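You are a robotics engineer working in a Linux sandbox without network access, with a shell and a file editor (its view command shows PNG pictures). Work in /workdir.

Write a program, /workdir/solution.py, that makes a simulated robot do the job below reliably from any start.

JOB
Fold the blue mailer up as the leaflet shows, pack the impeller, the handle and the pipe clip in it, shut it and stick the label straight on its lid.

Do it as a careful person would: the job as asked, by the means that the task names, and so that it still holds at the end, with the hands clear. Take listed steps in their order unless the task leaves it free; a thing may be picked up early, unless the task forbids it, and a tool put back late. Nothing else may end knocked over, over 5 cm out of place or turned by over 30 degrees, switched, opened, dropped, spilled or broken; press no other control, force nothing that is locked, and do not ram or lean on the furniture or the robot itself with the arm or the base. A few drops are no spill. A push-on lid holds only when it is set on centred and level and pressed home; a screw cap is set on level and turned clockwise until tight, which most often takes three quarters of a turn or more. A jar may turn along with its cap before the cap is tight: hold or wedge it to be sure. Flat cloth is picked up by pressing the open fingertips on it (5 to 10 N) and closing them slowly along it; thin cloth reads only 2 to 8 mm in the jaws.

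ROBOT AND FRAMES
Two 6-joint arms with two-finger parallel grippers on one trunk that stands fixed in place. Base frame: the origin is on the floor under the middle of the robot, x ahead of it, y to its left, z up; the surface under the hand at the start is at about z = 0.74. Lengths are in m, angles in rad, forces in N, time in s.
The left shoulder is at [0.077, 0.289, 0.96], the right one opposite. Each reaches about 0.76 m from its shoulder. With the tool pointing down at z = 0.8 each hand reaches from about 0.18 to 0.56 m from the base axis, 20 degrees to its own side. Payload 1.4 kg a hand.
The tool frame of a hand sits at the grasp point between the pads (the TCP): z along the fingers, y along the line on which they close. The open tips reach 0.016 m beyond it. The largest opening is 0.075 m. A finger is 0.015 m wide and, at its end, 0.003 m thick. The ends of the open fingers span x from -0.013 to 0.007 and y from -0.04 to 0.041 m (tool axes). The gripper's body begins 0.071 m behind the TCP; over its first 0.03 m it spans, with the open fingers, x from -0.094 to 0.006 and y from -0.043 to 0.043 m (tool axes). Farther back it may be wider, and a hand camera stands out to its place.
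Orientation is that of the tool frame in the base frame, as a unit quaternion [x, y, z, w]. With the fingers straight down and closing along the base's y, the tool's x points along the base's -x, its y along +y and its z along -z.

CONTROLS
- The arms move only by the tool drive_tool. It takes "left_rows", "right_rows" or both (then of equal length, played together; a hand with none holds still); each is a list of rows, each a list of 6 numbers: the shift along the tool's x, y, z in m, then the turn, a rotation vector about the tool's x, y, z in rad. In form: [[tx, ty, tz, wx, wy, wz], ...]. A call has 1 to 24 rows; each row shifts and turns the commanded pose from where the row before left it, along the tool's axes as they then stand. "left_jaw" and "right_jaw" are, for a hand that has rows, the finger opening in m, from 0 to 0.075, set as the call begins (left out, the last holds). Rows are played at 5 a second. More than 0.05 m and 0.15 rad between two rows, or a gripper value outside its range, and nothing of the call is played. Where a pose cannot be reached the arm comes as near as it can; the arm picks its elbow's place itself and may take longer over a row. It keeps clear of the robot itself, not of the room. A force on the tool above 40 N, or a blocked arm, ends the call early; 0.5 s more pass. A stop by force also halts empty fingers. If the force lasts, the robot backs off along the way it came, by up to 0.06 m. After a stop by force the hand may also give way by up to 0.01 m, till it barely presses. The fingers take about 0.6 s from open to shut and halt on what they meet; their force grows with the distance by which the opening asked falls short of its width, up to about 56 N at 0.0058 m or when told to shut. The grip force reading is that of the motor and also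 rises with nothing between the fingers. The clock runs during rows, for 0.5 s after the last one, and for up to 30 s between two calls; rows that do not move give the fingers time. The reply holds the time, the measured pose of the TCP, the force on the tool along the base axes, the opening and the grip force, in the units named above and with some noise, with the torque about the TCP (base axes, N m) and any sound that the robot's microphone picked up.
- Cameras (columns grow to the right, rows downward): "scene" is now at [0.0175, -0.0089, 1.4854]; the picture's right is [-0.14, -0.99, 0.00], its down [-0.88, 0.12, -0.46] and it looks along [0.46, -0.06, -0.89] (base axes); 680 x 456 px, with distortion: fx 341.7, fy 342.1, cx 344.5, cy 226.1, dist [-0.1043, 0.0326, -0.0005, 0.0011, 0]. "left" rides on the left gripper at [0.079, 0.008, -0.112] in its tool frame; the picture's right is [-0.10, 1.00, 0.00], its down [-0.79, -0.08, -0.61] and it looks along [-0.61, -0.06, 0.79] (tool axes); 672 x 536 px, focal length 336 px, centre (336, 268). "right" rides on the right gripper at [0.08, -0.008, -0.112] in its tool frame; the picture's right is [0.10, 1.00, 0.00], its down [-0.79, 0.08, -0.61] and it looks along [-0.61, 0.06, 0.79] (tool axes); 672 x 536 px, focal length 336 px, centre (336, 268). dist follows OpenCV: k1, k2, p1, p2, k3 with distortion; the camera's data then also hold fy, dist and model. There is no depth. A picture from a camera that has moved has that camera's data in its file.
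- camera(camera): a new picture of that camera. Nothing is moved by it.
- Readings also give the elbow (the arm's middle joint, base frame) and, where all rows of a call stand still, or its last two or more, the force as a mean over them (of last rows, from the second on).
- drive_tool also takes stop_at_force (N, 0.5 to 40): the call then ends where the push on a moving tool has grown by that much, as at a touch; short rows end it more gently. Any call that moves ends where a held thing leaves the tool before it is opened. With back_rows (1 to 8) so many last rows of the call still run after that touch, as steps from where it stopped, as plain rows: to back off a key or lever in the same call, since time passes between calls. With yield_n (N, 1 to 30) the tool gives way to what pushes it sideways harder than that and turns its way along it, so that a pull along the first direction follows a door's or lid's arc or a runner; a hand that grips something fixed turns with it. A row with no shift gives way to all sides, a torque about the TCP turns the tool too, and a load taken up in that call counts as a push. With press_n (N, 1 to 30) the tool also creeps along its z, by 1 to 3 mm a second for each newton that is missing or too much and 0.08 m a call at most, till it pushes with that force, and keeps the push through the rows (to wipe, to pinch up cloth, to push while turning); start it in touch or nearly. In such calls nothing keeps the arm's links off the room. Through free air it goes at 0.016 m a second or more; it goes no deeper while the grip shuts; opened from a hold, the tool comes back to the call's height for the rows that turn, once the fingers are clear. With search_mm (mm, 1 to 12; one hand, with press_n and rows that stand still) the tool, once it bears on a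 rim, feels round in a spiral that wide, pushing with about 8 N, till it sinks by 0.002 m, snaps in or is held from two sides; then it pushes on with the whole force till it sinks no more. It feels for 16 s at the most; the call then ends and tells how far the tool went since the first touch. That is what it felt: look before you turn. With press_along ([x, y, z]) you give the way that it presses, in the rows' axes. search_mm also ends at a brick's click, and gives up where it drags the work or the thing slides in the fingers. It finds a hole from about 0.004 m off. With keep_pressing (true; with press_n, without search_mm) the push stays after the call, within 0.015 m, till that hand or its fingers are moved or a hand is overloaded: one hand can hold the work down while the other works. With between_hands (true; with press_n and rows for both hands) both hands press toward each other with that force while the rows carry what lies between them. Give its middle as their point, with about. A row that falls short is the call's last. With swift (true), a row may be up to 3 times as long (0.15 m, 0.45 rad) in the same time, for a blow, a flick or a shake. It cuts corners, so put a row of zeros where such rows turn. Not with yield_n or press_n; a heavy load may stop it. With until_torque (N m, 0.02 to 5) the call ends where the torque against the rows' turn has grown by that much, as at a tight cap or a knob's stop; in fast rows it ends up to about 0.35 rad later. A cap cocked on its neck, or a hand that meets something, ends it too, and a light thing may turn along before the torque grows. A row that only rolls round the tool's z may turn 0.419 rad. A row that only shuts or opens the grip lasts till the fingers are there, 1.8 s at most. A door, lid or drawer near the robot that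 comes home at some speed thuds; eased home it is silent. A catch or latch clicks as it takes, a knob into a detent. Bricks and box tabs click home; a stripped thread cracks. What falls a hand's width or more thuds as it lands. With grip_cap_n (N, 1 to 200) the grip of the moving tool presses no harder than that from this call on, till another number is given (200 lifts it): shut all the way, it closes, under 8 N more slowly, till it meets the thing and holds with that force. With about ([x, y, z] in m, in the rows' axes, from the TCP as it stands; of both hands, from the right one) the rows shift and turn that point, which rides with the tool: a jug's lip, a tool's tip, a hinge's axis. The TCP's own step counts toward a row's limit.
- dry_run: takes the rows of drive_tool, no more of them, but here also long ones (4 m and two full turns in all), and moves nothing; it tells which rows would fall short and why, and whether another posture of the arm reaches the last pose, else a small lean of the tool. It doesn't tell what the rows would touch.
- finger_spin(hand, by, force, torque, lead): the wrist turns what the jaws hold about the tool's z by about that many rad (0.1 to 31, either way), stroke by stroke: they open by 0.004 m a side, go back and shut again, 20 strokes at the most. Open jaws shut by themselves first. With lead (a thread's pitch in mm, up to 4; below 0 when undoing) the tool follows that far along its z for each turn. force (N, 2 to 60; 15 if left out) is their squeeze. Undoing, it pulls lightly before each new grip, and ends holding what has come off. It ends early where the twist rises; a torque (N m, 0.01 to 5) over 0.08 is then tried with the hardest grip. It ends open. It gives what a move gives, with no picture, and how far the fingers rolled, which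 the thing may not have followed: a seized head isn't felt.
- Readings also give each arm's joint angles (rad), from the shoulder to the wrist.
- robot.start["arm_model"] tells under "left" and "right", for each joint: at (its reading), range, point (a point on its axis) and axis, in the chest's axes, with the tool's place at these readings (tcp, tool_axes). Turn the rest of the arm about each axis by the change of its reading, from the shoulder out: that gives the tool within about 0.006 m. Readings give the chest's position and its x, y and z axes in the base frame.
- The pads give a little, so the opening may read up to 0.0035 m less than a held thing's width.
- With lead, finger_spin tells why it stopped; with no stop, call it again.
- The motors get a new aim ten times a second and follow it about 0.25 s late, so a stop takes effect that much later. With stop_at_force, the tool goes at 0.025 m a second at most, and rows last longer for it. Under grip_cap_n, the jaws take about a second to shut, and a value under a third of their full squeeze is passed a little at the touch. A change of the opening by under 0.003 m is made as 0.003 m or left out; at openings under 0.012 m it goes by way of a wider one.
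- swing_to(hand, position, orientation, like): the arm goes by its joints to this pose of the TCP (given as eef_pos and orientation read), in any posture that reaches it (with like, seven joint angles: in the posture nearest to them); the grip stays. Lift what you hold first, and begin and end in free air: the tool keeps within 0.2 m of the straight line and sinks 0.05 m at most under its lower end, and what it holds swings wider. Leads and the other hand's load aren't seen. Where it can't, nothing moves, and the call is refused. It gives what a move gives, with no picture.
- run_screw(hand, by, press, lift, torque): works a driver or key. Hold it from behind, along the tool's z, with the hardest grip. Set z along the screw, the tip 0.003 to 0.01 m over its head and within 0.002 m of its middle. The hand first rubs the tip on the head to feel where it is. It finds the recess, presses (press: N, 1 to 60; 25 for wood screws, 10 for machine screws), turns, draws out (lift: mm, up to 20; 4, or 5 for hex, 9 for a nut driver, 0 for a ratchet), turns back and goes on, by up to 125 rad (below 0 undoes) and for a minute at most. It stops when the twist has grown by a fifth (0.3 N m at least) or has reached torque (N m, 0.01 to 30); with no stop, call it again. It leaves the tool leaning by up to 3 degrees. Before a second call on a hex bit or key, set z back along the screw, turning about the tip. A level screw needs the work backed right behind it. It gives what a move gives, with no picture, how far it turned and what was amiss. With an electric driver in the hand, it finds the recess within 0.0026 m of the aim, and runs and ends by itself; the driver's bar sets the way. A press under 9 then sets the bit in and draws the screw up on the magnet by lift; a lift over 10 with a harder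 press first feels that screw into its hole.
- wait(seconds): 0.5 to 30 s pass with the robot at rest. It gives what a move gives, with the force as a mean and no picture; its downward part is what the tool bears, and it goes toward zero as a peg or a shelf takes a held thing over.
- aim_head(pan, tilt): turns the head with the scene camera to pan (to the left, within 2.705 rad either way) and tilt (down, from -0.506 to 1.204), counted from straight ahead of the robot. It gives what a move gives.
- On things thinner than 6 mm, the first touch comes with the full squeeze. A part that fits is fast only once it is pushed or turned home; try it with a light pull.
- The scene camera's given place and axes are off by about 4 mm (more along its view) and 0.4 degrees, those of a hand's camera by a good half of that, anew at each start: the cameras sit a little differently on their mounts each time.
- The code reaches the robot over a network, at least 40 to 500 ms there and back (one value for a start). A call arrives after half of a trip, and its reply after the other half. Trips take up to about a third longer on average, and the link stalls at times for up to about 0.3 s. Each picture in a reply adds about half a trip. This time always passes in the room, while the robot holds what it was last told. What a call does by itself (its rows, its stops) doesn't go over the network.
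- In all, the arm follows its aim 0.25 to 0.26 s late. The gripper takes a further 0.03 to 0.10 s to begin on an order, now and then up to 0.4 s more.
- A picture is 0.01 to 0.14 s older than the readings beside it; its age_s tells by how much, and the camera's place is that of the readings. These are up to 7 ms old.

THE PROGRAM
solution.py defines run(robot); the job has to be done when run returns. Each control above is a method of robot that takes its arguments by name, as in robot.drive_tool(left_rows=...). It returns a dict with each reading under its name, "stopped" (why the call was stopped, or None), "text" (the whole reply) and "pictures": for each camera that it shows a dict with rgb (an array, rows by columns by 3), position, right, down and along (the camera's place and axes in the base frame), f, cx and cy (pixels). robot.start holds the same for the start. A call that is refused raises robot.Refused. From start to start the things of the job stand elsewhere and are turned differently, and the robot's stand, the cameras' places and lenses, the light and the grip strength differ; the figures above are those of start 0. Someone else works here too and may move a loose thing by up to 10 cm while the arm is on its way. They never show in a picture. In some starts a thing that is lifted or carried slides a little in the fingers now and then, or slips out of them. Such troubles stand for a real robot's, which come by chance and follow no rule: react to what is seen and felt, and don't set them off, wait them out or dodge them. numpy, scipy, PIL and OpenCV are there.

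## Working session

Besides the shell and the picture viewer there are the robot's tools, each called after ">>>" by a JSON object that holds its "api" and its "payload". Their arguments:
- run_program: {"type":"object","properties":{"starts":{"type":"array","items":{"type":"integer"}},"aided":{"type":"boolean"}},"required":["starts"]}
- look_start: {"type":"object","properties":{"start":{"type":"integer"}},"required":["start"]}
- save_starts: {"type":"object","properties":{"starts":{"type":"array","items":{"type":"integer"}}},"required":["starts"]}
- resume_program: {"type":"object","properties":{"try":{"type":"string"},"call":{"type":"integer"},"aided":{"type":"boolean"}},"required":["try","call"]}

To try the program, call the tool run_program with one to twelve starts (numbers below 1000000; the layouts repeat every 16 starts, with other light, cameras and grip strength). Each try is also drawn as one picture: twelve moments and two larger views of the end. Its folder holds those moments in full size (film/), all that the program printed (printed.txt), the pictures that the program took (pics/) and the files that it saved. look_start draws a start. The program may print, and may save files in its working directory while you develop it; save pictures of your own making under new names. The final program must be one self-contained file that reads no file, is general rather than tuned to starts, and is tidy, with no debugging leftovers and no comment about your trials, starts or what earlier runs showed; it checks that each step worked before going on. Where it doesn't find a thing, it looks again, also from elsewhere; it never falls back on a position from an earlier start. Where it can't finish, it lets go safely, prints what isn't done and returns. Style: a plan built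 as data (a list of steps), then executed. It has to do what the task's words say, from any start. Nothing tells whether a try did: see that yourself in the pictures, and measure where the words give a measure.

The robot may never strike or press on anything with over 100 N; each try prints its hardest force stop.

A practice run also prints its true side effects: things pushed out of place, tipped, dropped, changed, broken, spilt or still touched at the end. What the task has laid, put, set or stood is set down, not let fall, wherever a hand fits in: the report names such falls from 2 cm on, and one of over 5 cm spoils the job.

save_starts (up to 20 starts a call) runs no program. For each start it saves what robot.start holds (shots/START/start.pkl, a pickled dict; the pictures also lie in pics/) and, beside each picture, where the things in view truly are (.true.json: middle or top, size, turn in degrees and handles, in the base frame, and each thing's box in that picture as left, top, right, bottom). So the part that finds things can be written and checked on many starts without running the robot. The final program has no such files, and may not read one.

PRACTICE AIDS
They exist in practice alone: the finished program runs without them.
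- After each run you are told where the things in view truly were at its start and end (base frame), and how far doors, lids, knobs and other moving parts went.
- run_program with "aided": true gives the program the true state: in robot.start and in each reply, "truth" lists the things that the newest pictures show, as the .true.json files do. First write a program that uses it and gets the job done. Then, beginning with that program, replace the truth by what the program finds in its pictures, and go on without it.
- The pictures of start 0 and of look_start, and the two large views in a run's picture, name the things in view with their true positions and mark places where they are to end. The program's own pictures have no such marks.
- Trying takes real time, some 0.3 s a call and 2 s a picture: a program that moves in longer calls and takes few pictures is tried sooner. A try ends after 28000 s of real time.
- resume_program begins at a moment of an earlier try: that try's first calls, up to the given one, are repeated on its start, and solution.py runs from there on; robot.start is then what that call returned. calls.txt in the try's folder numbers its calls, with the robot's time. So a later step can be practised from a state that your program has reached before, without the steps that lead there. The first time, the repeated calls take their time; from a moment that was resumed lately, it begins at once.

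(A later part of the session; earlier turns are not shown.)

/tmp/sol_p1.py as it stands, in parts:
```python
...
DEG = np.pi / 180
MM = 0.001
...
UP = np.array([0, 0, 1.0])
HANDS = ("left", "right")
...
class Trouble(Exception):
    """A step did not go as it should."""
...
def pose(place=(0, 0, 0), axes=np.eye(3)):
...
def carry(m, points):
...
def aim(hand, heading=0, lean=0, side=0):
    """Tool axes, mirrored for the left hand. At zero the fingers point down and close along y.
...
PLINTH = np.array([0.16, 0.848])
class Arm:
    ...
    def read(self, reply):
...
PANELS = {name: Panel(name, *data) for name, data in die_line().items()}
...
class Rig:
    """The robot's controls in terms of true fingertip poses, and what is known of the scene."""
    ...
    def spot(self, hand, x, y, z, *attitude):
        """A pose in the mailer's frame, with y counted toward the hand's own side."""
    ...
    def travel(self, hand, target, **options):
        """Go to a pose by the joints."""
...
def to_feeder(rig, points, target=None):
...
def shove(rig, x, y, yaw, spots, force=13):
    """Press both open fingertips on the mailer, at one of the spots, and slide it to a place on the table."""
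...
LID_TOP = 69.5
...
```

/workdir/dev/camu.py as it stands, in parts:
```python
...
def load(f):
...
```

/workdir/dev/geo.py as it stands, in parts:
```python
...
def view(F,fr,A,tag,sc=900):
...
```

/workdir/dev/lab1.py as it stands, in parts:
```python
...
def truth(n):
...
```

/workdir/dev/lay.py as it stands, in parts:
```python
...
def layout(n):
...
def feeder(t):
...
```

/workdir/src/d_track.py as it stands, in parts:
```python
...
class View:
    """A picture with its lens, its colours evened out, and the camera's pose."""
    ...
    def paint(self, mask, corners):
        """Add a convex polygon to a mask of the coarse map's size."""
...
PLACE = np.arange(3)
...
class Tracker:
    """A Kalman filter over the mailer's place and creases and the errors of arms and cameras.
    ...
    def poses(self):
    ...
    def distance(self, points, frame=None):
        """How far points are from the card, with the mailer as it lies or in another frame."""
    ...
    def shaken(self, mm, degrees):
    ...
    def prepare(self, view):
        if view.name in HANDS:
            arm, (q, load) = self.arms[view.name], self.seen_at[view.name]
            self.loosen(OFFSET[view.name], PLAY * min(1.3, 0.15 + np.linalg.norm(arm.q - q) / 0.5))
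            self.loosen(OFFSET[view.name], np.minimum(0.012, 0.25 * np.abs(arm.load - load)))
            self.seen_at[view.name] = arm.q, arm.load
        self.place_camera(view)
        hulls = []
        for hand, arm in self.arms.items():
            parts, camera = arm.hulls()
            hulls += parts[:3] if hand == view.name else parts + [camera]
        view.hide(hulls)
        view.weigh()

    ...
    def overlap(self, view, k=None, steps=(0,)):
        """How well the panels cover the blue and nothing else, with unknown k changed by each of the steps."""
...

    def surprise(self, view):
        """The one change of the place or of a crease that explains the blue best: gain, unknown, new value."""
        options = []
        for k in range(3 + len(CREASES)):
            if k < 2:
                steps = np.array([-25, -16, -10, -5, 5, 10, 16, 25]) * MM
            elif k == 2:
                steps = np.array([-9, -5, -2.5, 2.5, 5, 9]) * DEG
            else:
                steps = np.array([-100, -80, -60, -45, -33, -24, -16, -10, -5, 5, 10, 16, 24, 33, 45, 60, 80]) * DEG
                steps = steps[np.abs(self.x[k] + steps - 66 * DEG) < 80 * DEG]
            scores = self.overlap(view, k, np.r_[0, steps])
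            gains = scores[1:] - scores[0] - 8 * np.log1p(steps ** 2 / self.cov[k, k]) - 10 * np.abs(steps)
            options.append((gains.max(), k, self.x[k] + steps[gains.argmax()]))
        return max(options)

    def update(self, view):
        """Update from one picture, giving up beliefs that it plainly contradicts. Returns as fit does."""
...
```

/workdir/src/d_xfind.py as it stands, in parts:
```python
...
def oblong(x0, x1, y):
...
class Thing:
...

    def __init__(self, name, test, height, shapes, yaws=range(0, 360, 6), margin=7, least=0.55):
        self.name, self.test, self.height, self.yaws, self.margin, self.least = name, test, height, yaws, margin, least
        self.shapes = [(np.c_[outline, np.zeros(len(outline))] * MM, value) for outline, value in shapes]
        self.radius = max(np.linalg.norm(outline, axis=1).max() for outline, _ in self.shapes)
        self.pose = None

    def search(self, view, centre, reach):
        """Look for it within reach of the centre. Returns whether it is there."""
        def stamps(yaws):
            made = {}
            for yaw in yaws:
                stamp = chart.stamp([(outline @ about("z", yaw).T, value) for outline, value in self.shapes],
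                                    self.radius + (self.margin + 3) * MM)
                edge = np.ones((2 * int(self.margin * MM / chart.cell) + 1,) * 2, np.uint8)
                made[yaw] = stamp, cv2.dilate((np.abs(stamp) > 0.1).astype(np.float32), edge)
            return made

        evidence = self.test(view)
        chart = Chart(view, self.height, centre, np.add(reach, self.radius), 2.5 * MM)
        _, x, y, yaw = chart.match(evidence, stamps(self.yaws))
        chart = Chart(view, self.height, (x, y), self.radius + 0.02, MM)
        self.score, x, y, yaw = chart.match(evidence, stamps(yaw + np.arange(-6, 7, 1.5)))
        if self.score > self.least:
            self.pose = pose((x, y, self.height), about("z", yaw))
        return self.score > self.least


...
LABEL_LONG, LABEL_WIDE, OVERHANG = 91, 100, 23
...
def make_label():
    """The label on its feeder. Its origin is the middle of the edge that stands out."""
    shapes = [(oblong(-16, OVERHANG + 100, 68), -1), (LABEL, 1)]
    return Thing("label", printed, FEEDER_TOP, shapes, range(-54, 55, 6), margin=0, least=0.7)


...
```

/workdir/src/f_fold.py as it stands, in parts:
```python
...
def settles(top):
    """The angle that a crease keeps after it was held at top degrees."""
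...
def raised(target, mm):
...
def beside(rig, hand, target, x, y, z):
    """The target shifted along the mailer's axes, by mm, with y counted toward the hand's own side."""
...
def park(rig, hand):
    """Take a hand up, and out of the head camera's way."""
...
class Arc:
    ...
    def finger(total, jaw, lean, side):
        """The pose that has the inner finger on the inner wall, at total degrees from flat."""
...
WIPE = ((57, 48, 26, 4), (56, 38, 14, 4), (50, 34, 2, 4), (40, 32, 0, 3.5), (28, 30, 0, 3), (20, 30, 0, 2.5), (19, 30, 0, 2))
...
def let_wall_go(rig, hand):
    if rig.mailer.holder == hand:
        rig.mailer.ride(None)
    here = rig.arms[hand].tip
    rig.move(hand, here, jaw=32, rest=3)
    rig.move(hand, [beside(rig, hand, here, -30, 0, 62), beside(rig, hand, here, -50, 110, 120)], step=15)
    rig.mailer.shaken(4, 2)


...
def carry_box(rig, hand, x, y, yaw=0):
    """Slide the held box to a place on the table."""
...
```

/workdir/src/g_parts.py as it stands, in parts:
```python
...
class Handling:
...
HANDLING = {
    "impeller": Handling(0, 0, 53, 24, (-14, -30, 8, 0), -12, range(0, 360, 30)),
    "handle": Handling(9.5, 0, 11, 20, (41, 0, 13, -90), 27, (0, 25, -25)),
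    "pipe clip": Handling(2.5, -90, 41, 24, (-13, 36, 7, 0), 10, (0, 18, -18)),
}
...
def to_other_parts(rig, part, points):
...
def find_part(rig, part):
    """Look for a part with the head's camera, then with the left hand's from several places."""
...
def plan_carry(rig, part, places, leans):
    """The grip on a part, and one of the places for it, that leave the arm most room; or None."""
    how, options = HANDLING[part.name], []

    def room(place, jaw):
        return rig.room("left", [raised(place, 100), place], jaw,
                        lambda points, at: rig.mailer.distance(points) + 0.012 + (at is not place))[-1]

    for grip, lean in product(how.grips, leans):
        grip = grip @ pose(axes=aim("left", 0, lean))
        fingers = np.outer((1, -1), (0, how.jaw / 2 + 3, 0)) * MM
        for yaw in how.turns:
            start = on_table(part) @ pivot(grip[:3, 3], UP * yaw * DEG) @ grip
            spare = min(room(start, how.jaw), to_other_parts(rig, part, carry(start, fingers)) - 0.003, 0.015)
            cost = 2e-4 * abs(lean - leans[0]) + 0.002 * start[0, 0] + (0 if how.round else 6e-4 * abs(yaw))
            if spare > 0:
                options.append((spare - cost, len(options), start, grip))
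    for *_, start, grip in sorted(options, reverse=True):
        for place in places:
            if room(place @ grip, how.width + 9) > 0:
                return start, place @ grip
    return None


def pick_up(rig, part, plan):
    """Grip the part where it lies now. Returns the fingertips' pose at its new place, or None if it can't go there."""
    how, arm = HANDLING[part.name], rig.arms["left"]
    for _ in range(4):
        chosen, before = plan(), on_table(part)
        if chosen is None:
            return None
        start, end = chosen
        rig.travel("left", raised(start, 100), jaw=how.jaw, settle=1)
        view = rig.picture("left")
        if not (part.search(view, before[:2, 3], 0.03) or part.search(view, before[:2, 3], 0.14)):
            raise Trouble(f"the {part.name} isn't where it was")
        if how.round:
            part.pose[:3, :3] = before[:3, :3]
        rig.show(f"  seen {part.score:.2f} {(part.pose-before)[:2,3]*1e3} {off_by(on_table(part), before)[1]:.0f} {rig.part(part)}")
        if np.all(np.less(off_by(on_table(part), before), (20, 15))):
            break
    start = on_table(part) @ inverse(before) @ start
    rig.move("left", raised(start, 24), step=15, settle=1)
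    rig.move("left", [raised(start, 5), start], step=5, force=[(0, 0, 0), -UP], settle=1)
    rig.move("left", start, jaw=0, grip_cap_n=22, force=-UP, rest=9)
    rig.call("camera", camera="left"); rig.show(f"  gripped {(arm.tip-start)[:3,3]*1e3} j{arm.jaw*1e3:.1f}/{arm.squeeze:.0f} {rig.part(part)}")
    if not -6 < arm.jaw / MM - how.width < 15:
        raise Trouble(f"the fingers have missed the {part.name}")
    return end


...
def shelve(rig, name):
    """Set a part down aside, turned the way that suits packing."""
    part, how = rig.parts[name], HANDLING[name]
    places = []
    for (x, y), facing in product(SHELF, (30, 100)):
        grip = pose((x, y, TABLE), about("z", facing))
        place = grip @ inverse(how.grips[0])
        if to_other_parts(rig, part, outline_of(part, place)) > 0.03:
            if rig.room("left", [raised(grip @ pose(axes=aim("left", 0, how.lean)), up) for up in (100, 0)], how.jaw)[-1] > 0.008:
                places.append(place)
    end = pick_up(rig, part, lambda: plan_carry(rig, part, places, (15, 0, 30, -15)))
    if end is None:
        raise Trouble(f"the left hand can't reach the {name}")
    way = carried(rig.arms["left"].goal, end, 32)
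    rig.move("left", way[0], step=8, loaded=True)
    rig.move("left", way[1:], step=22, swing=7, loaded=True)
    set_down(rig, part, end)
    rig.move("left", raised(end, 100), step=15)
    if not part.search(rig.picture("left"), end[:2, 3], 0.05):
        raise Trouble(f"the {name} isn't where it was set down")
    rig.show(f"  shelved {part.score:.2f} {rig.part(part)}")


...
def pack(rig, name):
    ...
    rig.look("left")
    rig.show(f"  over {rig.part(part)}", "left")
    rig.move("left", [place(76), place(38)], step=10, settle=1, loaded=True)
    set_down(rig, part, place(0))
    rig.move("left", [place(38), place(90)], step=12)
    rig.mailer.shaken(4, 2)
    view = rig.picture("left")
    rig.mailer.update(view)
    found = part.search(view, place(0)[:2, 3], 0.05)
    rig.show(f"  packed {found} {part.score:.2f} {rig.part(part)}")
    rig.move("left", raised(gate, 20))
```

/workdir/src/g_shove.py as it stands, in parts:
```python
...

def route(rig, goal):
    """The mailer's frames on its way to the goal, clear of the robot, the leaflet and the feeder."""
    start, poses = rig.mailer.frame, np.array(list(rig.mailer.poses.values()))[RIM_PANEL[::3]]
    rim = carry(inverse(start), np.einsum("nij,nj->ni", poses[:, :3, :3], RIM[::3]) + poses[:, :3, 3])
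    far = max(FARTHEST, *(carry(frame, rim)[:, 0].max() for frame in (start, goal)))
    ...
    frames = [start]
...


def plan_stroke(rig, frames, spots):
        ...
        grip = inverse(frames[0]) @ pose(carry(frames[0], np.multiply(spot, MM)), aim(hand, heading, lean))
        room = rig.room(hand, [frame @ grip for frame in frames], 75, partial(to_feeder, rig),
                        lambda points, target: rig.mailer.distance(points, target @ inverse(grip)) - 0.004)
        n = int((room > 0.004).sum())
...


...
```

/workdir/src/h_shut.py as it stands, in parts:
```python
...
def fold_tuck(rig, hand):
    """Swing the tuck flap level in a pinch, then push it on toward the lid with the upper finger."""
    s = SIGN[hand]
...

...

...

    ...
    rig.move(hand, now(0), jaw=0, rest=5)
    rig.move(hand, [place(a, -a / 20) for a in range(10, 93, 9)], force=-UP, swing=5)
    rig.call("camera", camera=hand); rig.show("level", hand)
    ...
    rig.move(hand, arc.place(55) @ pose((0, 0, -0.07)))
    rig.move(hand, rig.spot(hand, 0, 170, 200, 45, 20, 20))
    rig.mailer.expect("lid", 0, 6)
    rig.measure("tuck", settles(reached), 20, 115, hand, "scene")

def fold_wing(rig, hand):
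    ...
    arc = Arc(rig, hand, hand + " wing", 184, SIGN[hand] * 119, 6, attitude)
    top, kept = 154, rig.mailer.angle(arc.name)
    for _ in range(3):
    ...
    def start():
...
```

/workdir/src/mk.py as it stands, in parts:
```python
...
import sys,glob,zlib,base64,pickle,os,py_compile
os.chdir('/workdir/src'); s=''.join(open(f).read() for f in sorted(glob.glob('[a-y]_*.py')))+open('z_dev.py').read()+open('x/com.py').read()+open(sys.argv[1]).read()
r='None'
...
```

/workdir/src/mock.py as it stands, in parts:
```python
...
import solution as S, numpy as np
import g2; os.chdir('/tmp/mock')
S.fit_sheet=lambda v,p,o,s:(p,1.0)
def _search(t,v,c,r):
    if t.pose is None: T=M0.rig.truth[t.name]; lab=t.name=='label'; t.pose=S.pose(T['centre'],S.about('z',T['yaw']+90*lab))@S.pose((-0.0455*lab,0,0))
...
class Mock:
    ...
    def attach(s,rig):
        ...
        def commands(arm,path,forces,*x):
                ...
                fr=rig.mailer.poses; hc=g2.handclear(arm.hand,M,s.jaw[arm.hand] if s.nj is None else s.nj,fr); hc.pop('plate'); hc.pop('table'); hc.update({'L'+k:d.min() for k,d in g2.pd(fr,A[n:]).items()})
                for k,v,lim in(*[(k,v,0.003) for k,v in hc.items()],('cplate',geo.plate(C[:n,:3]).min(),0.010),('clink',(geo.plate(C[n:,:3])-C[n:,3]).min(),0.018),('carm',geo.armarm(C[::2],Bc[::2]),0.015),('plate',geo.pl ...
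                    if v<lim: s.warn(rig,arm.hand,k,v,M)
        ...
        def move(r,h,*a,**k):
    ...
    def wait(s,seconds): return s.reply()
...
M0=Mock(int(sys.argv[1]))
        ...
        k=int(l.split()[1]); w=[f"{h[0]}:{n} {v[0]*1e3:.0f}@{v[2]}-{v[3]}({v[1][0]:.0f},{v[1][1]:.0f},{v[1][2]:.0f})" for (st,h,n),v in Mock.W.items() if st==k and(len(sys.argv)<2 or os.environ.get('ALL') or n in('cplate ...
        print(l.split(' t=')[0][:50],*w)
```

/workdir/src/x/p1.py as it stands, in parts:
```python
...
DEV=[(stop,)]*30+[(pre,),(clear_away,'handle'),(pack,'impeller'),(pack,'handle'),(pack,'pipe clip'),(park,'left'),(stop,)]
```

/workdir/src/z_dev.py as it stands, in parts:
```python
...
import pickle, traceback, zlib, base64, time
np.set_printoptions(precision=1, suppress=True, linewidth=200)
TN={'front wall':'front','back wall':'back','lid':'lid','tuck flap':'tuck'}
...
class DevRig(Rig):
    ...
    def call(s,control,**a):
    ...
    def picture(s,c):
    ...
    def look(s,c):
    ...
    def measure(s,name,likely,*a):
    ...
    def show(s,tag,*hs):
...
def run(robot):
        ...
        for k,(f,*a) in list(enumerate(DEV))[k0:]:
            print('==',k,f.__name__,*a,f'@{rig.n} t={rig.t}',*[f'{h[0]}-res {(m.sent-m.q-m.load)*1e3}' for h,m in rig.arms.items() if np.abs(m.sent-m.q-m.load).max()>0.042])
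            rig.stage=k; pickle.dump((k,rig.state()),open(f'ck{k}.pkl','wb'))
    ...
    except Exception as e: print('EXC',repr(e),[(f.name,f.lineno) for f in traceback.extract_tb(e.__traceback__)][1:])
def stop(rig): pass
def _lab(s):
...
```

```bash
cd /workdir/src
python3 - <<'E'
s=open('d_track.py').read()
s=s.replace('''    def surprise(self, view):''','''    def agreement(self, view):
        """The share of blue where the mailer should show, or 1 if little of it is in view."""
        mask = np.zeros(view.evidence.shape, np.uint8)
        for name, m in self.poses.items():
            view.paint(mask, carry(m, PANELS[name].corners))
        seen = view.evidence[mask > 0]
        return (np.maximum(seen, 0).sum() + 100) / (np.abs(seen).sum() + 100)

    def relocate(self, view, xs, ys, yaws):
        """Search the mailer, folded as it is, from a grid of places. Returns how well it fits there."""
        def score(place):
            self.x[PLACE] = place
            return self.overlap(view)[0]

        def climb(place):
            for size in (1, 0.5, 0.25, 0.12):
                steps = size * np.vstack([np.zeros(3), np.diag([0.03, 0.03, 0.25]), -np.diag([0.03, 0.03, 0.25])])
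                for _ in range(6):
                    k = np.argmax([score(place + step) for step in steps])
                    place = place + steps[k]
                    if k == 0:
                        break
            return place

        starts = sorted(product(xs, ys, np.multiply(yaws, DEG)), key=score)[-8:]
        self.x[PLACE] = max((climb(np.array(place)) for place in starts), key=score)
        self.x[2] = (self.x[2] + np.pi) % (2 * np.pi) - np.pi
        self.cov[PLACE, :] = self.cov[:, PLACE] = 0
        self.shaken(8, 3)
        self.update(view)
        return self.agreement(view)

    def surprise(self, view):''')
open('d_track.py','w').write(s)

s=open('d_xfind.py').read()
s=s.replace("margin=7, least=0.55):","margin=7):").replace("self.yaws, self.margin, self.least = name, test, height, yaws, margin, least","self.yaws, self.margin = name, test, height, yaws, margin")
s=s.replace("def search(self, view, centre, reach):","def search(self, view, centre, reach, least=0.72):").replace("self.least","least").replace("margin=0, least=0.7)","margin=0)")
open('d_xfind.py','w').write(s)

s=open('g_parts.py').read()
s=s.replace("part.search(view, before[:2, 3], 0.03) or","part.search(view, before[:2, 3], 0.03, 0.65) or").replace("end[:2, 3], 0.05):","end[:2, 3], 0.05, 0.6):").replace("place(0)[:2, 3], 0.05)","place(0)[:2, 3], 0.04, 0.45)")
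s=s.replace('''            spare = min(room(start, how.jaw), to_other_parts(rig, part, carry(start, fingers)) - 0.003, 0.015)''','''            tips = carry(start, fingers)
            spare = min(room(start, how.jaw), to_other_parts(rig, part, tips) - 0.003, rig.mailer.distance(tips).min() + 0.003, 0.015)''')
open('g_parts.py','w').write(s)

s=open('f_fold.py').read()
s=s.replace('''    rig.move(hand, [beside(rig, hand, here, -30, 0, 62), beside''','''    rig.move(hand, raised(here, 22), step=6)
    rig.move(hand, [beside(rig, hand, here, -25, 0, 66), beside''')
open('f_fold.py','w').write(s)

s=open('h_shut.py').read()
a=s.index('    rig.move(hand, [place(a, -a / 20)'); b=s.index('    rig.move(hand, rig.spot(hand, 0, 170, 200')
s=s[:a]+'''    rig.move(hand, [place(a, -a / 20) for a in range(10, 101, 9)], force=-UP, swing=5)
    rig.call("camera", camera=hand); rig.show("level", hand)
    rig.wait(5)
    rig.move(hand, [place(a, -2) for a in (85, 70, 55)], swing=5)
    rig.move(hand, place(55, -2), jaw=30, rest=3)
    rig.move(hand, place(55, -2, 70), step=12)
'''+s[b:]
s=s.replace('rig.measure("tuck", settles(reached), 20','rig.measure("tuck", settles(96), 20').replace('"""Swing the tuck flap level in a pinch, then push it on toward the lid with the upper finger."""','"""Swing the tuck flap level in a pinch."""').replace("top, kept = 154,","top, kept = 161,")
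open('h_shut.py','w').write(s)
E
cat > j_plan.py <<'E'


# ---------------------------------------------------------------- the plan

def find_mailer(rig):
    """Search the flat blank all over the table."""
    for pan in (0, -0.25, 0.25):
        rig.call("aim_head", pan=pan, tilt=1.08)
        fit = rig.mailer.relocate(rig.picture("scene"), np.arange(0.22, 0.66, 0.06), np.arange(-0.32, 0.2, 0.06), range(0, 360, 30))
        if fit > 0.85 and rig.look("scene")[1].sum() > 100:
            return
    raise Trouble("the mailer is nowhere to be seen")


def find_label(rig):
    """Look for the label with the head's camera, then with the right hand's from several places."""
    if rig.label.search(rig.picture("scene"), (0.42, -0.38), (0.25, 0.24)):
        return
    for x, y in ((0.4, -0.3), (0.5, -0.45), (0.3, -0.45)):
        rig.travel("right", pose((x, y, 1.05), aim("right", 0, -10)), jaw=75)
        if rig.label.search(rig.picture("right"), (x + 0.05, y), 0.2):
            return park(rig, "right")
    raise Trouble("the label is nowhere to be seen")


def look_round(rig):
    for hand in HANDS:
        park(rig, hand)
    find_mailer(rig)
    find_label(rig)
    for part in rig.parts.values():
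        find_part(rig, part)
    rig.show(f"found {rig.label.score:.2f} {[round(float(p.score),2) for p in rig.parts.values()]}")


def step_back(rig):
    for hand in HANDS:
        park(rig, hand)
    rig.look("scene")
    rig.show("back")


def left_of_feeder(rig, least, gap):
    """The nearest y, from least on, that is a gap left of the feeder."""
    corners = np.c_[oblong(OVERHANG, OVERHANG + 120, 60), np.zeros(4)] * MM
    return max(least, carry(rig.label.pose, corners)[:, 1].max() + gap)


def lay_out(rig):
    shove(rig, 0.325, left_of_feeder(rig, 0.02, 0.245), 0, [(49, 0, 3), (180, 0, 3), (0, 122, 3), (0, -122, 3), (-90, 0, 3)])


def move_on(rig):
    shove(rig, 0.42, left_of_feeder(rig, 0.075, 0.245), 0, [(-20, 0, 3), (0, -130, 3), (0, 130, 3), (-90, 0, 3)])


def make_way(rig):
    carry_box(rig, "left", 0.40, min(0.23, left_of_feeder(rig, 0.2, 0.385)))


PLAN = [
    (look_round,),
    *[(clear_away, name) for name in HANDLING],
    (step_back,),
    (lay_out,),
    (hold, "right", 140, 10, (60, 30, 0)),
    (prise_wing, "left"),
    (let_go, "right", 40),
    (hold, "right", 22, 22, (90, 12, -34), 20),
    (lift_back, "left"),
    (raise_back, "left"),
    (flatten_wing, "left"),
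    (step_back,),
    (move_on,),
    (raise_front, "right"),
    (hold_front, "right"),
    (right_back, "left"),
    (fold_ear, "left", "back"),
    (fold_ear, "left", "front"),
    (right_back, "left"),
    (curl_wall, "left", 137, 18),
    (wipe_wall, "left", WIPE),
    (lock_wall, "left"),
    (hold_wall, "left"),
    (let_front_go, "right"),
    (make_way,),
    (fold_ear, "right", "back"),
    (fold_ear, "right", "front"),
    (curl_wall, "right", 90, 15),
    (wipe_wall, "right", WIPE),
    (lock_wall, "right"),
    (let_wall_go, "right"),
    (carry_box, "left", 0.41, 0.06),
    (let_wall_go, "left"),
    (step_back,),
    *[(pack, name) for name in HANDLING],
    (grip_wall, "left"),
    (fold_tuck, "right"),
    (fold_wing, "right"),
    (let_wall_go, "left"),
    (grip_wall, "right"),
    (fold_wing, "left"),
    (let_wall_go, "right"),
    (park, "right"),
    (shut_lid, "left"),
    (step_back,),
    (shove, 0.42, 0.0, 30, [(0, 0, LID_TOP)], 9),
    (find_label,),
    (take_label,),
    (lay_label,),
    (press_label,),
]
E
echo 'DEV=PLAN+[(stop,)]' > x/all.py; : > x/com.py
python3 - <<'E'
s=open('z_dev.py').read()
s=s.replace("np.set_printoptions(","""import builtins
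LOG=open('log.txt','w')
def print(*a):
    builtins.print(*a,file=LOG,flush=True)
    if MOCK or str(a[0]).startswith(('EXC','END')): builtins.print(*a)
MOCK=False
np.set_printoptions(""",1)
s=s.replace("def stop(rig): pass","    print('END',rig.stage,rig.n)\ndef stop(rig): pass").replace("print('==',k,f.__name__,*a,","print('==',k,f.__name__,*[x for x in a if len(str(x))<12],")
open('z_dev.py','w').write(s)
s=open('mock.py').read()
s=s.replace("import g2;","S.MOCK=True\nimport g2;").replace("def _search(t,v,c,r):","""def _reloc(t,*a):
    m=M0.rig.truth['blue mailer']; t.x[:3]=*m['centre'][:2],((m['yaw']+270)%360-180)*S.DEG; return 1
S.Tracker.relocate=_reloc; S.Tracker.agreement=lambda t,v:1
S.Tracker.update=lambda t,v:(np.arange(200),np.ones(200,bool))
def _search(t,v,c,r,least=0):""").replace("('table',A[:n]","('feeder',(S.to_feeder(rig,A[:,:3])-A[:,3]).min() if rig.label.pose is not None and S.DEV[rig.stage][0] is not S.take_label else 1,0.012),('table',A[:n]")
s=s.replace("        print(l.split(' t=')[0][:50],*w)","        if w or os.environ.get('V'): print(l.split(' t=')[0][:50],*w)")
open('mock.py','w').write(s)
E
./mk.py x/all.py && time python3 mock.py 11; cat > ../dev/vis4.py <<'E'
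import sys,pickle,time,numpy as np,os; os.chdir('/tmp'); sys.path[:0]=['/workdir','/workdir/dev']; import solution as S; from lay import layout
np.set_printoptions(precision=0,suppress=True)
class R:
    def __init__(s,n): s.start=pickle.load(open(f'/workdir/shots/{n}/start.pkl','rb'))
for n in range(16):
    r=R(n); rig=S.Rig(r); t=layout(n)['blue mailer']; v=S.View('scene',r.start['pictures']['scene']); m=rig.mailer; m.prepare(v); t0=time.time()
    a=m.relocate(v,np.arange(0.22,0.66,0.06),np.arange(-0.32,0.2,0.06),range(0,360,30)); i,ok=m.update(v)
    print(n,f'{a:.2f}',ok.sum(),len(i),(m.x[:2]-t['centre'][:2])*1e3,round((m.x[2]/S.DEG-t['yaw']+90)%360-180),np.abs(m.x[3:19]/S.DEG).max().round(),f'{time.time()-t0:.0f}s',end=' | ')
E
python3 ../dev/vis4.py
```

```text
== 4 step_back @37 l:bent -3@37-37(230,404,160)
== 40 fold_tuck right @420 r:bent -6@424-424(35,-48,176)
== 47 shut_lid left @481 l:bent -9@481-483(58,0,242)
0 0.98 309 328 [-1.  3.] 0 0.0 3s | 1 0.93 227 296 [ 0. -5.] 0 0.0 3s | 2 0.98 194 207 [-1.  1.] 0 0.0 3s | 3 0.99 221 237 [ 7. -1.] 0 0.0 3s | 4 0.98 306 322 [-0. -6.] 0 0.0 3s | 5 0.96 230 254 [ 9. -1.] 0 0.0 3s | 6 0.94 237 300 [2. 2.] 0 0.0 3s | 7 0.93 153 236 [2. 1.] 0 59.0 4s | 8 0.98 279 296 [1. 5.] 0 0.0 3s | 9 0.98 250 268 [  4. -10.] -1 0.0 3s | 10 0.97 276 323 [-2.  2.] 0 0.0 3s | 11 0.98 287 382 [5. 4.] 0 80.0 3s | 12 0.97 164 251 [-2.  4.] 0 80.0 4s | 13 0.98 224 241 [-2. -1.] 0 0.0 3s | 14 0.98 246 313 [5. 1.] -1 80.0 4s | 15 0.97 226 236 [ 4. -8.] 0 0.0 3s | 
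real	0m53.016s
user	0m50.778s
sys	0m1.118s
```

```bash
cd /workdir/src && python3 - <<'E'
s=open('d_track.py').read()
s=s.replace('''        hulls = []
        for hand, arm in self.arms.items():''','''        hulls = [] if view.name in HANDS else [np.array(list(product((0, PLINTH[0] + 0.008), np.linspace(-0.46, 0.46, 9), PLINTH[1:])))]
        for hand, arm in self.arms.items():''')
open('d_track.py','w').write(s)
E
./mk.py x/all.py; python3 ../dev/vis4.py; echo; time (seq 0 15 | OMP_NUM_THREADS=1 xargs -P2 -I{} sh -c 'python3 mock.py {} > /tmp/mock_{}.txt 2>&1'); for n in $(seq 0 15); do echo "$n: $(grep -v 'step_back\|fold_tuck\|shut_lid' /tmp/mock_$n.txt | cut -c1-230)"; done
```

```text
0 0.98 309 328 [-1.  3.] 0 0.0 3s | 1 0.99 202 216 [ 0. -4.] 0 0.0 3s | 2 0.98 194 207 [-1.  1.] 0 0.0 3s | 3 0.99 221 237 [ 7. -1.] 0 0.0 3s | 4 0.98 306 322 [-0. -6.] 0 0.0 3s | 5 0.97 214 228 [ 9. -1.] 0 0.0 3s | 6 0.99 189 212 [1. 2.] 0 0.0 3s | 7 0.98 148 164 [-3. -1.] 0 0.0 3s | 8 0.98 279 296 [1. 5.] 0 0.0 4s | 9 0.98 204 236 [  3. -10.] -1 0.0 3s | 10 0.98 232 269 [-2.  3.] 0 0.0 3s | 11 0.99 273 292 [4. 5.] 0 0.0 3s | 12 0.98 151 170 [-2.  4.] 0 0.0 3s | 13 0.98 224 241 [-2. -1.] 0 0.0 3s | 14 0.99 185 202 [0. 3.] -1 0.0 3s | 15 0.97 226 236 [ 4. -8.] 0 0.0 4s | 
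0: 
1: 
2: 
3: == 5 lay_out @56 l:cplate 3@61-61(-109,307,3)
4: 
5: 
6: 
7: 
8: == 5 lay_out @56 l:cplate 9@61-61(73,305,3)
9: == 29 curl_wall right 90 15 @316 r:feeder 9@316-320(-0,-250,50)
== 34 let_wall_go left @353 l:arm 12@355-355(4,76,81)
10: 
11: 
12: 
13: 
14: 
15: == 5 lay_out @55 r:bent -1@68-68(49,-0,160)
real	7m12.577s
user	13m45.383s
sys	0m16.618s
```

```bash
cd /workdir/src && python3 - <<'E'
s=open('g_shove.py').read()
s=s.replace('''75, partial(to_feeder, rig),
''','''75, partial(to_feeder, rig), wide_of_robot,
''').replace('''def route(rig''','''def wide_of_robot(points, target=None):
    """The distance from the robot's plinth, less what the arm gives when it presses."""
    return np.linalg.norm(np.maximum(points[:, ::2] - PLINTH - (0, 0.03), 0), axis=1) - 0.02


def route(rig''')
open('g_shove.py','w').write(s)
E
./mk.py x/all.py; (OMP_NUM_THREADS=1 python3 mock.py 3 & OMP_NUM_THREADS=1 python3 mock.py 8; wait)
```

```text
== 5 lay_out @56 l:cplate 8@61-61(-109,307,3)
== 40 fold_tuck right @434 r:bent -6@438-438(35,-48,176)
== 47 shut_lid left @495 l:bent -9@495-497(58,0,242)
== 4 step_back @52 l:bent -3@52-52(401,503,160)
== 40 fold_tuck right @436 r:bent -6@440-440(35,-48,176)
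== 47 shut_lid left @497 l:bent -9@497-499(58,0,242)
```

>>> {"api": "run_program", "payload": {"starts": [0,1,9,15], "aided": true}}

```text
start 0: the program ran to its end; ended at 625 s after 285 calls; force stops 0; side effects: none; picture: runs/091_start0/film.png
truly, at the start (base frame, m): blue mailer middle [0.395, -0.12, 0.741], turned -68.0 degrees; impeller middle [0.401, 0.254, 0.748], turned -122.0 degrees; blue mailer inside top [0.399, -0.118, 0.743], turned -68.0 degrees; handle middle [0.273, 0.15, 0.748], turned -152.0 degrees; pipe clip middle [0.431, 0.106, 0.748], turned 1.0 degrees; label middle [0.517, -0.489, 0.815], turned -67.0 degrees; blue mailer left inner wall middle [0.321, 0.062, 0.741], turned to 0.0 degrees (shut 90.0, open 0.0); blue mailer right front ear middle [0.354, -0.256, 0.741], turned to -0.0 degrees (shut 90.0, open 0.0); blue mailer front wall middle [0.312, -0.154, 0.741], turned to 0.0 degrees (shut 90.0, open 0.0); blue mailer left wall top middle [0.335, 0.028, 0.741], turned to 0.0 degrees (shut 90.0, open 0.0); blue mailer right outer wall middle [0.441, -0.233, 0.741], turned to -0.0 degrees (shut 90.0, open 0.0); blue mailer left outer wall middle [0.349, -0.006, 0.741], turned to -0.0 degrees (shut 90.0, open 0.0); blue mailer right wall top middle [0.455, -0.268, 0.741], turned to 0.0 degrees (shut 90.0, open 0.0); blue mailer left back ear middle [0.436, 0.016, 0.741], turned to 0.0 degrees (shut 90.0, open 0.0); blue mailer right inner wall middle [0.469, -0.302, 0.741], turned to 0.0 degrees (shut 90.0, open 0.0); blue mailer left front ear middle [0.271, -0.052, 0.741], turned to -0.0 degrees (shut 90.0, open 0.0)
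truly, at the end (base frame, m): blue mailer middle [0.325, 0.009, 0.742], turned -86.0 degrees; impeller middle [0.441, 0.405, 0.748], turned 159.0 degrees; blue mailer inside top [0.329, 0.009, 0.743], turned -86.0 degrees; handle middle [0.351, 0.413, 0.748], turned 100.0 degrees; pipe clip middle [0.544, 0.412, 0.748], turned 117.0 degrees; label middle [0.517, -0.489, 0.815], turned -67.0 degrees; blue mailer left lid wing middle [0.374, 0.115, 0.864], turned to 5.7 degrees (shut 90.0, open 0.0); blue mailer left inner wall middle [0.312, 0.205, 0.742], turned to 0.0 degrees (shut 90.0, open 0.0); blue mailer right lid wing middle [0.39, -0.089, 0.864], turned to 0.1 degrees (shut 90.0, open 0.0); label feeder middle [0.551, -0.474, 0.777], turned -67.0 degrees; blue mailer right inner wall middle [0.339, -0.187, 0.742], turned to -0.0 degrees (shut 90.0, open 0.0); blue mailer left wall top middle [0.314, 0.169, 0.742], turned to 0.0 degrees (shut 90.0, open 0.0); blue mailer right wall top middle [0.336, -0.15, 0.742], turned to 0.3 degrees (shut 90.0, open 0.0); blue mailer left back ear middle [0.381, 0.123, 0.774], turned to -13.4 degrees (shut 90.0, open 0.0); blue mailer tuck flap middle [0.383, 0.013, 0.95], turned to 0.8 degrees (shut 90.0, open 0.0); blue mailer left outer wall middle [0.317, 0.131, 0.742], turned to 0.0 degrees (shut 90.0, open 0.0)
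truly, parts that move: blue mailer left inner wall turns from 90 (shut) to 0 (open) degrees: 0 at the start, 0 to 0 on the way, 0 at the end; blue mailer right front ear turns from 90 (shut) to 0 (open) degrees: -0 at the start, -0 to 1 on the way, 1 at the end; blue mailer front wall turns from 90 (shut) to 0 (open) degrees: 0 at the start, 0 to 0 on the way, 0 at the end; blue mailer left wall top turns from 90 (shut) to 0 (open) degrees: 0 at the start, 0 to 0 on the way, 0 at the end; blue mailer right outer wall turns from 90 (shut) to 0 (open) degrees: -0 at the start, -0 to 0.7 on the way, -0 at the end; blue mailer left outer wall turns from 90 (shut) to 0 (open) degrees: -0 at the start, -0 to -0 on the way, 0 at the end; blue mailer right wall top turns from 90 (shut) to 0 (open) degrees: 0 at the start, 0 to 0.3 on the way, 0.3 at the end; blue mailer left back ear turns from 90 (shut) to 0 (open) degrees: 0 at the start, -28.8 to 0 on the way, -13.4 at the end
EXC Trouble('neither hand reaches the mailer') [('move_on', 2094), ('shove', 1751), ('plan_stroke', 1741)]
END 14 285

start 1: the program ran to its end; ended at 353 s after 184 calls; force stops 0; side effects: none; picture: runs/091_start1/film.png
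truly, at the start (base frame, m): blue mailer middle [0.305, -0.021, 0.741], turned -112.0 degrees; impeller middle [0.258, 0.278, 0.748], turned -168.0 degrees; blue mailer inside top [0.309, -0.023, 0.743], turned -112.0 degrees; handle middle [0.361, 0.253, 0.748], turned 154.0 degrees; pipe clip middle [0.545, 0.149, 0.748], turned -111.0 degrees; label middle [0.518, -0.318, 0.815], turned -99.0 degrees; blue mailer left inner wall middle [0.38, 0.161, 0.741], turned to 0.0 degrees (shut 90.0, open 0.0); blue mailer left wall top middle [0.366, 0.127, 0.741], turned to 0.0 degrees (shut 90.0, open 0.0); blue mailer back wall middle [0.389, -0.056, 0.741], turned to -0.0 degrees (shut 90.0, open 0.0); blue mailer left outer wall middle [0.352, 0.092, 0.741], turned to -0.0 degrees (shut 90.0, open 0.0); blue mailer right outer wall middle [0.259, -0.135, 0.741], turned to -0.0 degrees (shut 90.0, open 0.0); blue mailer right back ear middle [0.346, -0.157, 0.741], turned to 0.0 degrees (shut 90.0, open 0.0); blue mailer left front ear middle [0.265, 0.114, 0.741], turned to -0.0 degrees (shut 90.0, open 0.0); blue mailer front wall middle [0.222, 0.013, 0.741], turned to 0.0 degrees (shut 90.0, open 0.0); blue mailer right wall top middle [0.245, -0.169, 0.741], turned to 0.0 degrees (shut 90.0, open 0.0); blue mailer right front ear middle [0.181, -0.089, 0.741], turned to -0.0 degrees (shut 90.0, open 0.0)
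truly, at the end (base frame, m): blue mailer middle [0.314, 0.034, 0.741], turned -108.0 degrees; impeller middle [0.44, 0.409, 0.748], turned -162.0 degrees; blue mailer inside top [0.317, 0.033, 0.743], turned -108.0 degrees; handle middle [0.351, 0.41, 0.748], turned 100.0 degrees; pipe clip middle [0.541, 0.408, 0.748], turned -167.0 degrees; label middle [0.518, -0.318, 0.815], turned -99.0 degrees; blue mailer left inner wall middle [0.376, 0.221, 0.742], turned to -0.0 degrees (shut 90.0, open 0.0); label feeder middle [0.555, -0.324, 0.777], turned -99.0 degrees; blue mailer left wall top middle [0.364, 0.186, 0.742], turned to -0.0 degrees (shut 90.0, open 0.0); blue mailer left front ear middle [0.264, 0.167, 0.742], turned to 0.0 degrees (shut 90.0, open 0.0); blue mailer right inner wall middle [0.252, -0.152, 0.742], turned to -0.0 degrees (shut 90.0, open 0.0); blue mailer left outer wall middle [0.352, 0.151, 0.742], turned to 0.0 degrees (shut 90.0, open 0.0)
truly, parts that move: blue mailer left inner wall turns from 90 (shut) to 0 (open) degrees: 0 at the start, 0 to 0 on the way, -0 at the end; blue mailer left wall top turns from 90 (shut) to 0 (open) degrees: 0 at the start, 0 to 0 on the way, -0 at the end; blue mailer back wall turns from 90 (shut) to 0 (open) degrees: -0 at the start, -0 to -0 on the way, -0 at the end; blue mailer left outer wall turns from 90 (shut) to 0 (open) degrees: -0 at the start, -0 to -0 on the way, 0 at the end; blue mailer right outer wall turns from 90 (shut) to 0 (open) degrees: -0 at the start, -0 to -0 on the way, 0 at the end; blue mailer right back ear turns from 90 (shut) to 0 (open) degrees: 0 at the start, 0 to 0 on the way, 0 at the end; blue mailer left front ear turns from 90 (shut) to 0 (open) degrees: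 -0 at the start, -0 to -0 on the way, 0 at the end; blue mailer front wall turns from 90 (shut) to 0 (open) degrees: 0 at the start, 0 to 0 on the way, 0 at the end
EXC Trouble("the mailer doesn't slide to its place") [('lay_out', 2090), ('shove', 1782)]
END 5 184

start 9: the program ran to its end; ended at 40 s after 18 calls; force stops 0; side effects: none; picture: runs/091_start9/film.png
truly, at the start (base frame, m): blue mailer middle [0.331, 0.04, 0.741], turned -94.0 degrees; impeller middle [0.332, 0.407, 0.748], turned 144.0 degrees; blue mailer inside top [0.335, 0.039, 0.743], turned -94.0 degrees; handle middle [0.434, 0.305, 0.748], turned 166.0 degrees; pipe clip middle [0.331, 0.327, 0.748], turned -89.0 degrees; label middle [0.4, -0.236, 0.815], turned -110.0 degrees; blue mailer right front ear middle [0.234, -0.064, 0.741], turned to -0.0 degrees (shut 90.0, open 0.0); blue mailer front wall middle [0.241, 0.046, 0.741], turned to 0.0 degrees (shut 90.0, open 0.0); blue mailer right outer wall middle [0.322, -0.083, 0.741], turned to -0.0 degrees (shut 90.0, open 0.0); blue mailer right wall top middle [0.319, -0.12, 0.741], turned to 0.0 degrees (shut 90.0, open 0.0); blue mailer left inner wall middle [0.345, 0.236, 0.741], turned to 0.0 degrees (shut 90.0, open 0.0); blue mailer right inner wall middle [0.317, -0.156, 0.741], turned to 0.0 degrees (shut 90.0, open 0.0); blue mailer left wall top middle [0.343, 0.199, 0.741], turned to 0.0 degrees (shut 90.0, open 0.0); blue mailer right back ear middle [0.412, -0.077, 0.741], turned to 0.0 degrees (shut 90.0, open 0.0); blue mailer back wall middle [0.421, 0.033, 0.741], turned to -0.0 degrees (shut 90.0, open 0.0); blue mailer left front ear middle [0.25, 0.156, 0.741], turned to -0.0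 degrees (shut 90.0, open 0.0)
truly, at the end (base frame, m): blue mailer middle [0.331, 0.04, 0.741], turned -94.0 degrees; impeller middle [0.332, 0.407, 0.748], turned 144.0 degrees; blue mailer inside top [0.335, 0.039, 0.743], turned -94.0 degrees; handle middle [0.487, 0.226, 0.748], turned 160.0 degrees; pipe clip middle [0.331, 0.327, 0.748], turned -89.0 degrees; label middle [0.4, -0.236, 0.815], turned -110.0 degrees; blue mailer left inner wall middle [0.345, 0.236, 0.741], turned to 0.0 degrees (shut 90.0, open 0.0); blue mailer left wall top middle [0.343, 0.199, 0.741], turned to 0.0 degrees (shut 90.0, open 0.0); blue mailer left back ear middle [0.428, 0.143, 0.741], turned to 0.0 degrees (shut 90.0, open 0.0); blue mailer left outer wall middle [0.34, 0.162, 0.741], turned to -0.0 degrees (shut 90.0, open 0.0); blue mailer left lid wing middle [0.517, 0.129, 0.741], turned to 0.0 degrees (shut 90.0, open 0.0); blue mailer left front ear middle [0.25, 0.156, 0.741], turned to -0.0 degrees (shut 90.0, open 0.0); blue mailer back wall middle [0.421, 0.033, 0.741], turned to -0.0 degrees (shut 90.0, open 0.0); blue mailer lid middle [0.51, 0.027, 0.741], turned to -0.0 degrees (shut 90.0, open 0.0); blue mailer front wall middle [0.241, 0.046, 0.741], turned to 0.0 degrees (shut 90.0, open 0.0); blue mailer tuck flap middle [0.595, 0.021, 0.741], turned to -0.0 degrees (shut 90.0, open 0.0)
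truly, parts that move: blue mailer right front ear turns from 90 (shut) to 0 (open) degrees: -0 at the start, -0 to -0 on the way, -0 at the end; blue mailer front wall turns from 90 (shut) to 0 (open) degrees: 0 at the start, 0 to 0 on the way, 0 at the end; blue mailer right outer wall turns from 90 (shut) to 0 (open) degrees: -0 at the start, -0 to -0 on the way, -0 at the end; blue mailer right wall top turns from 90 (shut) to 0 (open) degrees: 0 at the start, 0 to 0 on the way, 0 at the end; blue mailer left inner wall turns from 90 (shut) to 0 (open) degrees: 0 at the start, 0 to 0 on the way, 0 at the end; blue mailer right inner wall turns from 90 (shut) to 0 (open) degrees: 0 at the start, 0 to 0 on the way, 0 at the end; blue mailer left wall top turns from 90 (shut) to 0 (open) degrees: 0 at the start, 0 to 0 on the way, 0 at the end; blue mailer right back ear turns from 90 (shut) to 0 (open) degrees: 0 at the start, 0 to 0 on the way, 0 at the end
EXC Trouble('the fingers have missed the handle') [('clear_away', 1655), ('shelve', 1639), ('pick_up', 1617)]
END 2 18

start 15: the program ran to its end; ended at 167 s after 78 calls; force stops 0; side effects: wp mailer back is still touched; picture: runs/091_start15/film.png
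truly, at the start (base frame, m): blue mailer middle [0.582, -0.053, 0.741], turned 98.0 degrees; impeller middle [0.429, 0.315, 0.748], turned 42.0 degrees; blue mailer inside top [0.578, -0.053, 0.743], turned 98.0 degrees; handle middle [0.537, 0.282, 0.748], turned -20.0 degrees; pipe clip middle [0.353, 0.228, 0.748], turned -85.0 degrees; label middle [0.389, -0.295, 0.815], turned -82.0 degrees; blue mailer tuck flap middle [0.32, -0.091, 0.741], turned to -0.0 degrees (shut 90.0, open 0.0); blue mailer lid middle [0.404, -0.079, 0.741], turned to -0.0 degrees (shut 90.0, open 0.0); blue mailer right lid wing middle [0.389, 0.022, 0.741], turned to 0.0 degrees (shut 90.0, open 0.0); blue mailer left lid wing middle [0.419, -0.18, 0.741], turned to 0.0 degrees (shut 90.0, open 0.0); blue mailer back wall middle [0.492, -0.066, 0.741], turned to -0.0 degrees (shut 90.0, open 0.0); blue mailer right back ear middle [0.477, 0.043, 0.741], turned to 0.0 degrees (shut 90.0, open 0.0); label feeder middle [0.426, -0.289, 0.777], turned -82.0 degrees; blue mailer left back ear middle [0.509, -0.175, 0.741], turned to 0.0 degrees (shut 90.0, open 0.0); blue mailer right outer wall middle [0.564, 0.068, 0.741], turned to -0.0 degrees (shut 90.0, open 0.0); blue mailer right wall top middle [0.558, 0.105, 0.741], turned to 0.0 degrees (shut 90.0, open 0.0)
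truly, at the end (base frame, m): blue mailer middle [0.513, 0.023, 0.742], turned 115.0 degrees; impeller middle [0.44, 0.41, 0.748], turned -41.0 degrees; blue mailer inside top [0.509, 0.021, 0.743], turned 115.0 degrees; handle middle [0.356, 0.403, 0.748], turned 102.0 degrees; pipe clip middle [0.535, 0.416, 0.748], turned -162.0 degrees; blue mailer back wall middle [0.43, -0.015, 0.741], turned to -0.0 degrees (shut 90.0, open 0.0); blue mailer right back ear middle [0.386, 0.086, 0.742], turned to 0.1 degrees (shut 90.0, open 0.0); blue mailer right outer wall middle [0.462, 0.135, 0.742], turned to 0.0 degrees (shut 90.0, open 0.0); blue mailer lid middle [0.349, -0.052, 0.742], turned to 0.0 degrees (shut 90.0, open 0.0); blue mailer right lid wing middle [0.307, 0.041, 0.742], turned to 0.1 degrees (shut 90.0, open 0.0); blue mailer right wall top middle [0.446, 0.168, 0.742], turned to -0.0 degrees (shut 90.0, open 0.0); blue mailer left back ear middle [0.477, -0.114, 0.742], turned to 0.1 degrees (shut 90.0, open 0.0); blue mailer front wall middle [0.595, 0.061, 0.742], turned to 0.0 degrees (shut 90.0, open 0.0); blue mailer left outer wall middle [0.564, -0.088, 0.742], turned to 0.0 degrees (shut 90.0, open 0.0); blue mailer right front ear middle [0.548, 0.16, 0.742], turned to 0.0 degrees (shut 90.0, open 0.0); blue mailer right inner wall middle [0.431, 0.202, 0.742], turned to 0.0 degrees (shut 90.0, open 0.0)
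truly, parts that move: blue mailer tuck flap turns from 90 (shut) to 0 (open) degrees: -0 at the start, -0 to -0 on the way, -0 at the end; blue mailer lid turns from 90 (shut) to 0 (open) degrees: -0 at the start, -0 to -0 on the way, 0 at the end; blue mailer right lid wing turns from 90 (shut) to 0 (open) degrees: 0 at the start, 0 to 0.1 on the way, 0.1 at the end; blue mailer left lid wing turns from 90 (shut) to 0 (open) degrees: 0 at the start, 0 to 0 on the way, 0 at the end; blue mailer back wall turns from 90 (shut) to 0 (open) degrees: -0 at the start, -0 to -0 on the way, -0 at the end; blue mailer right back ear turns from 90 (shut) to 0 (open) degrees: 0 at the start, 0 to 0.1 on the way, 0.1 at the end; blue mailer left back ear turns from 90 (shut) to 0 (open) degrees: 0 at the start, 0 to 0.1 on the way, 0.1 at the end; blue mailer right outer wall turns from 90 (shut) to 0 (open) degrees: -0 at the start, -0 to -0 on the way, 0 at the end
EXC Trouble('the move was cut short: stopped in row 24 (right hand): the arm was blocked (hand on something outside); the commanded pose is now the measured one') [('lay_out', 2090), ('shove', 1765), ('move', 1031), ('play', 1003)]
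END 5 78
```

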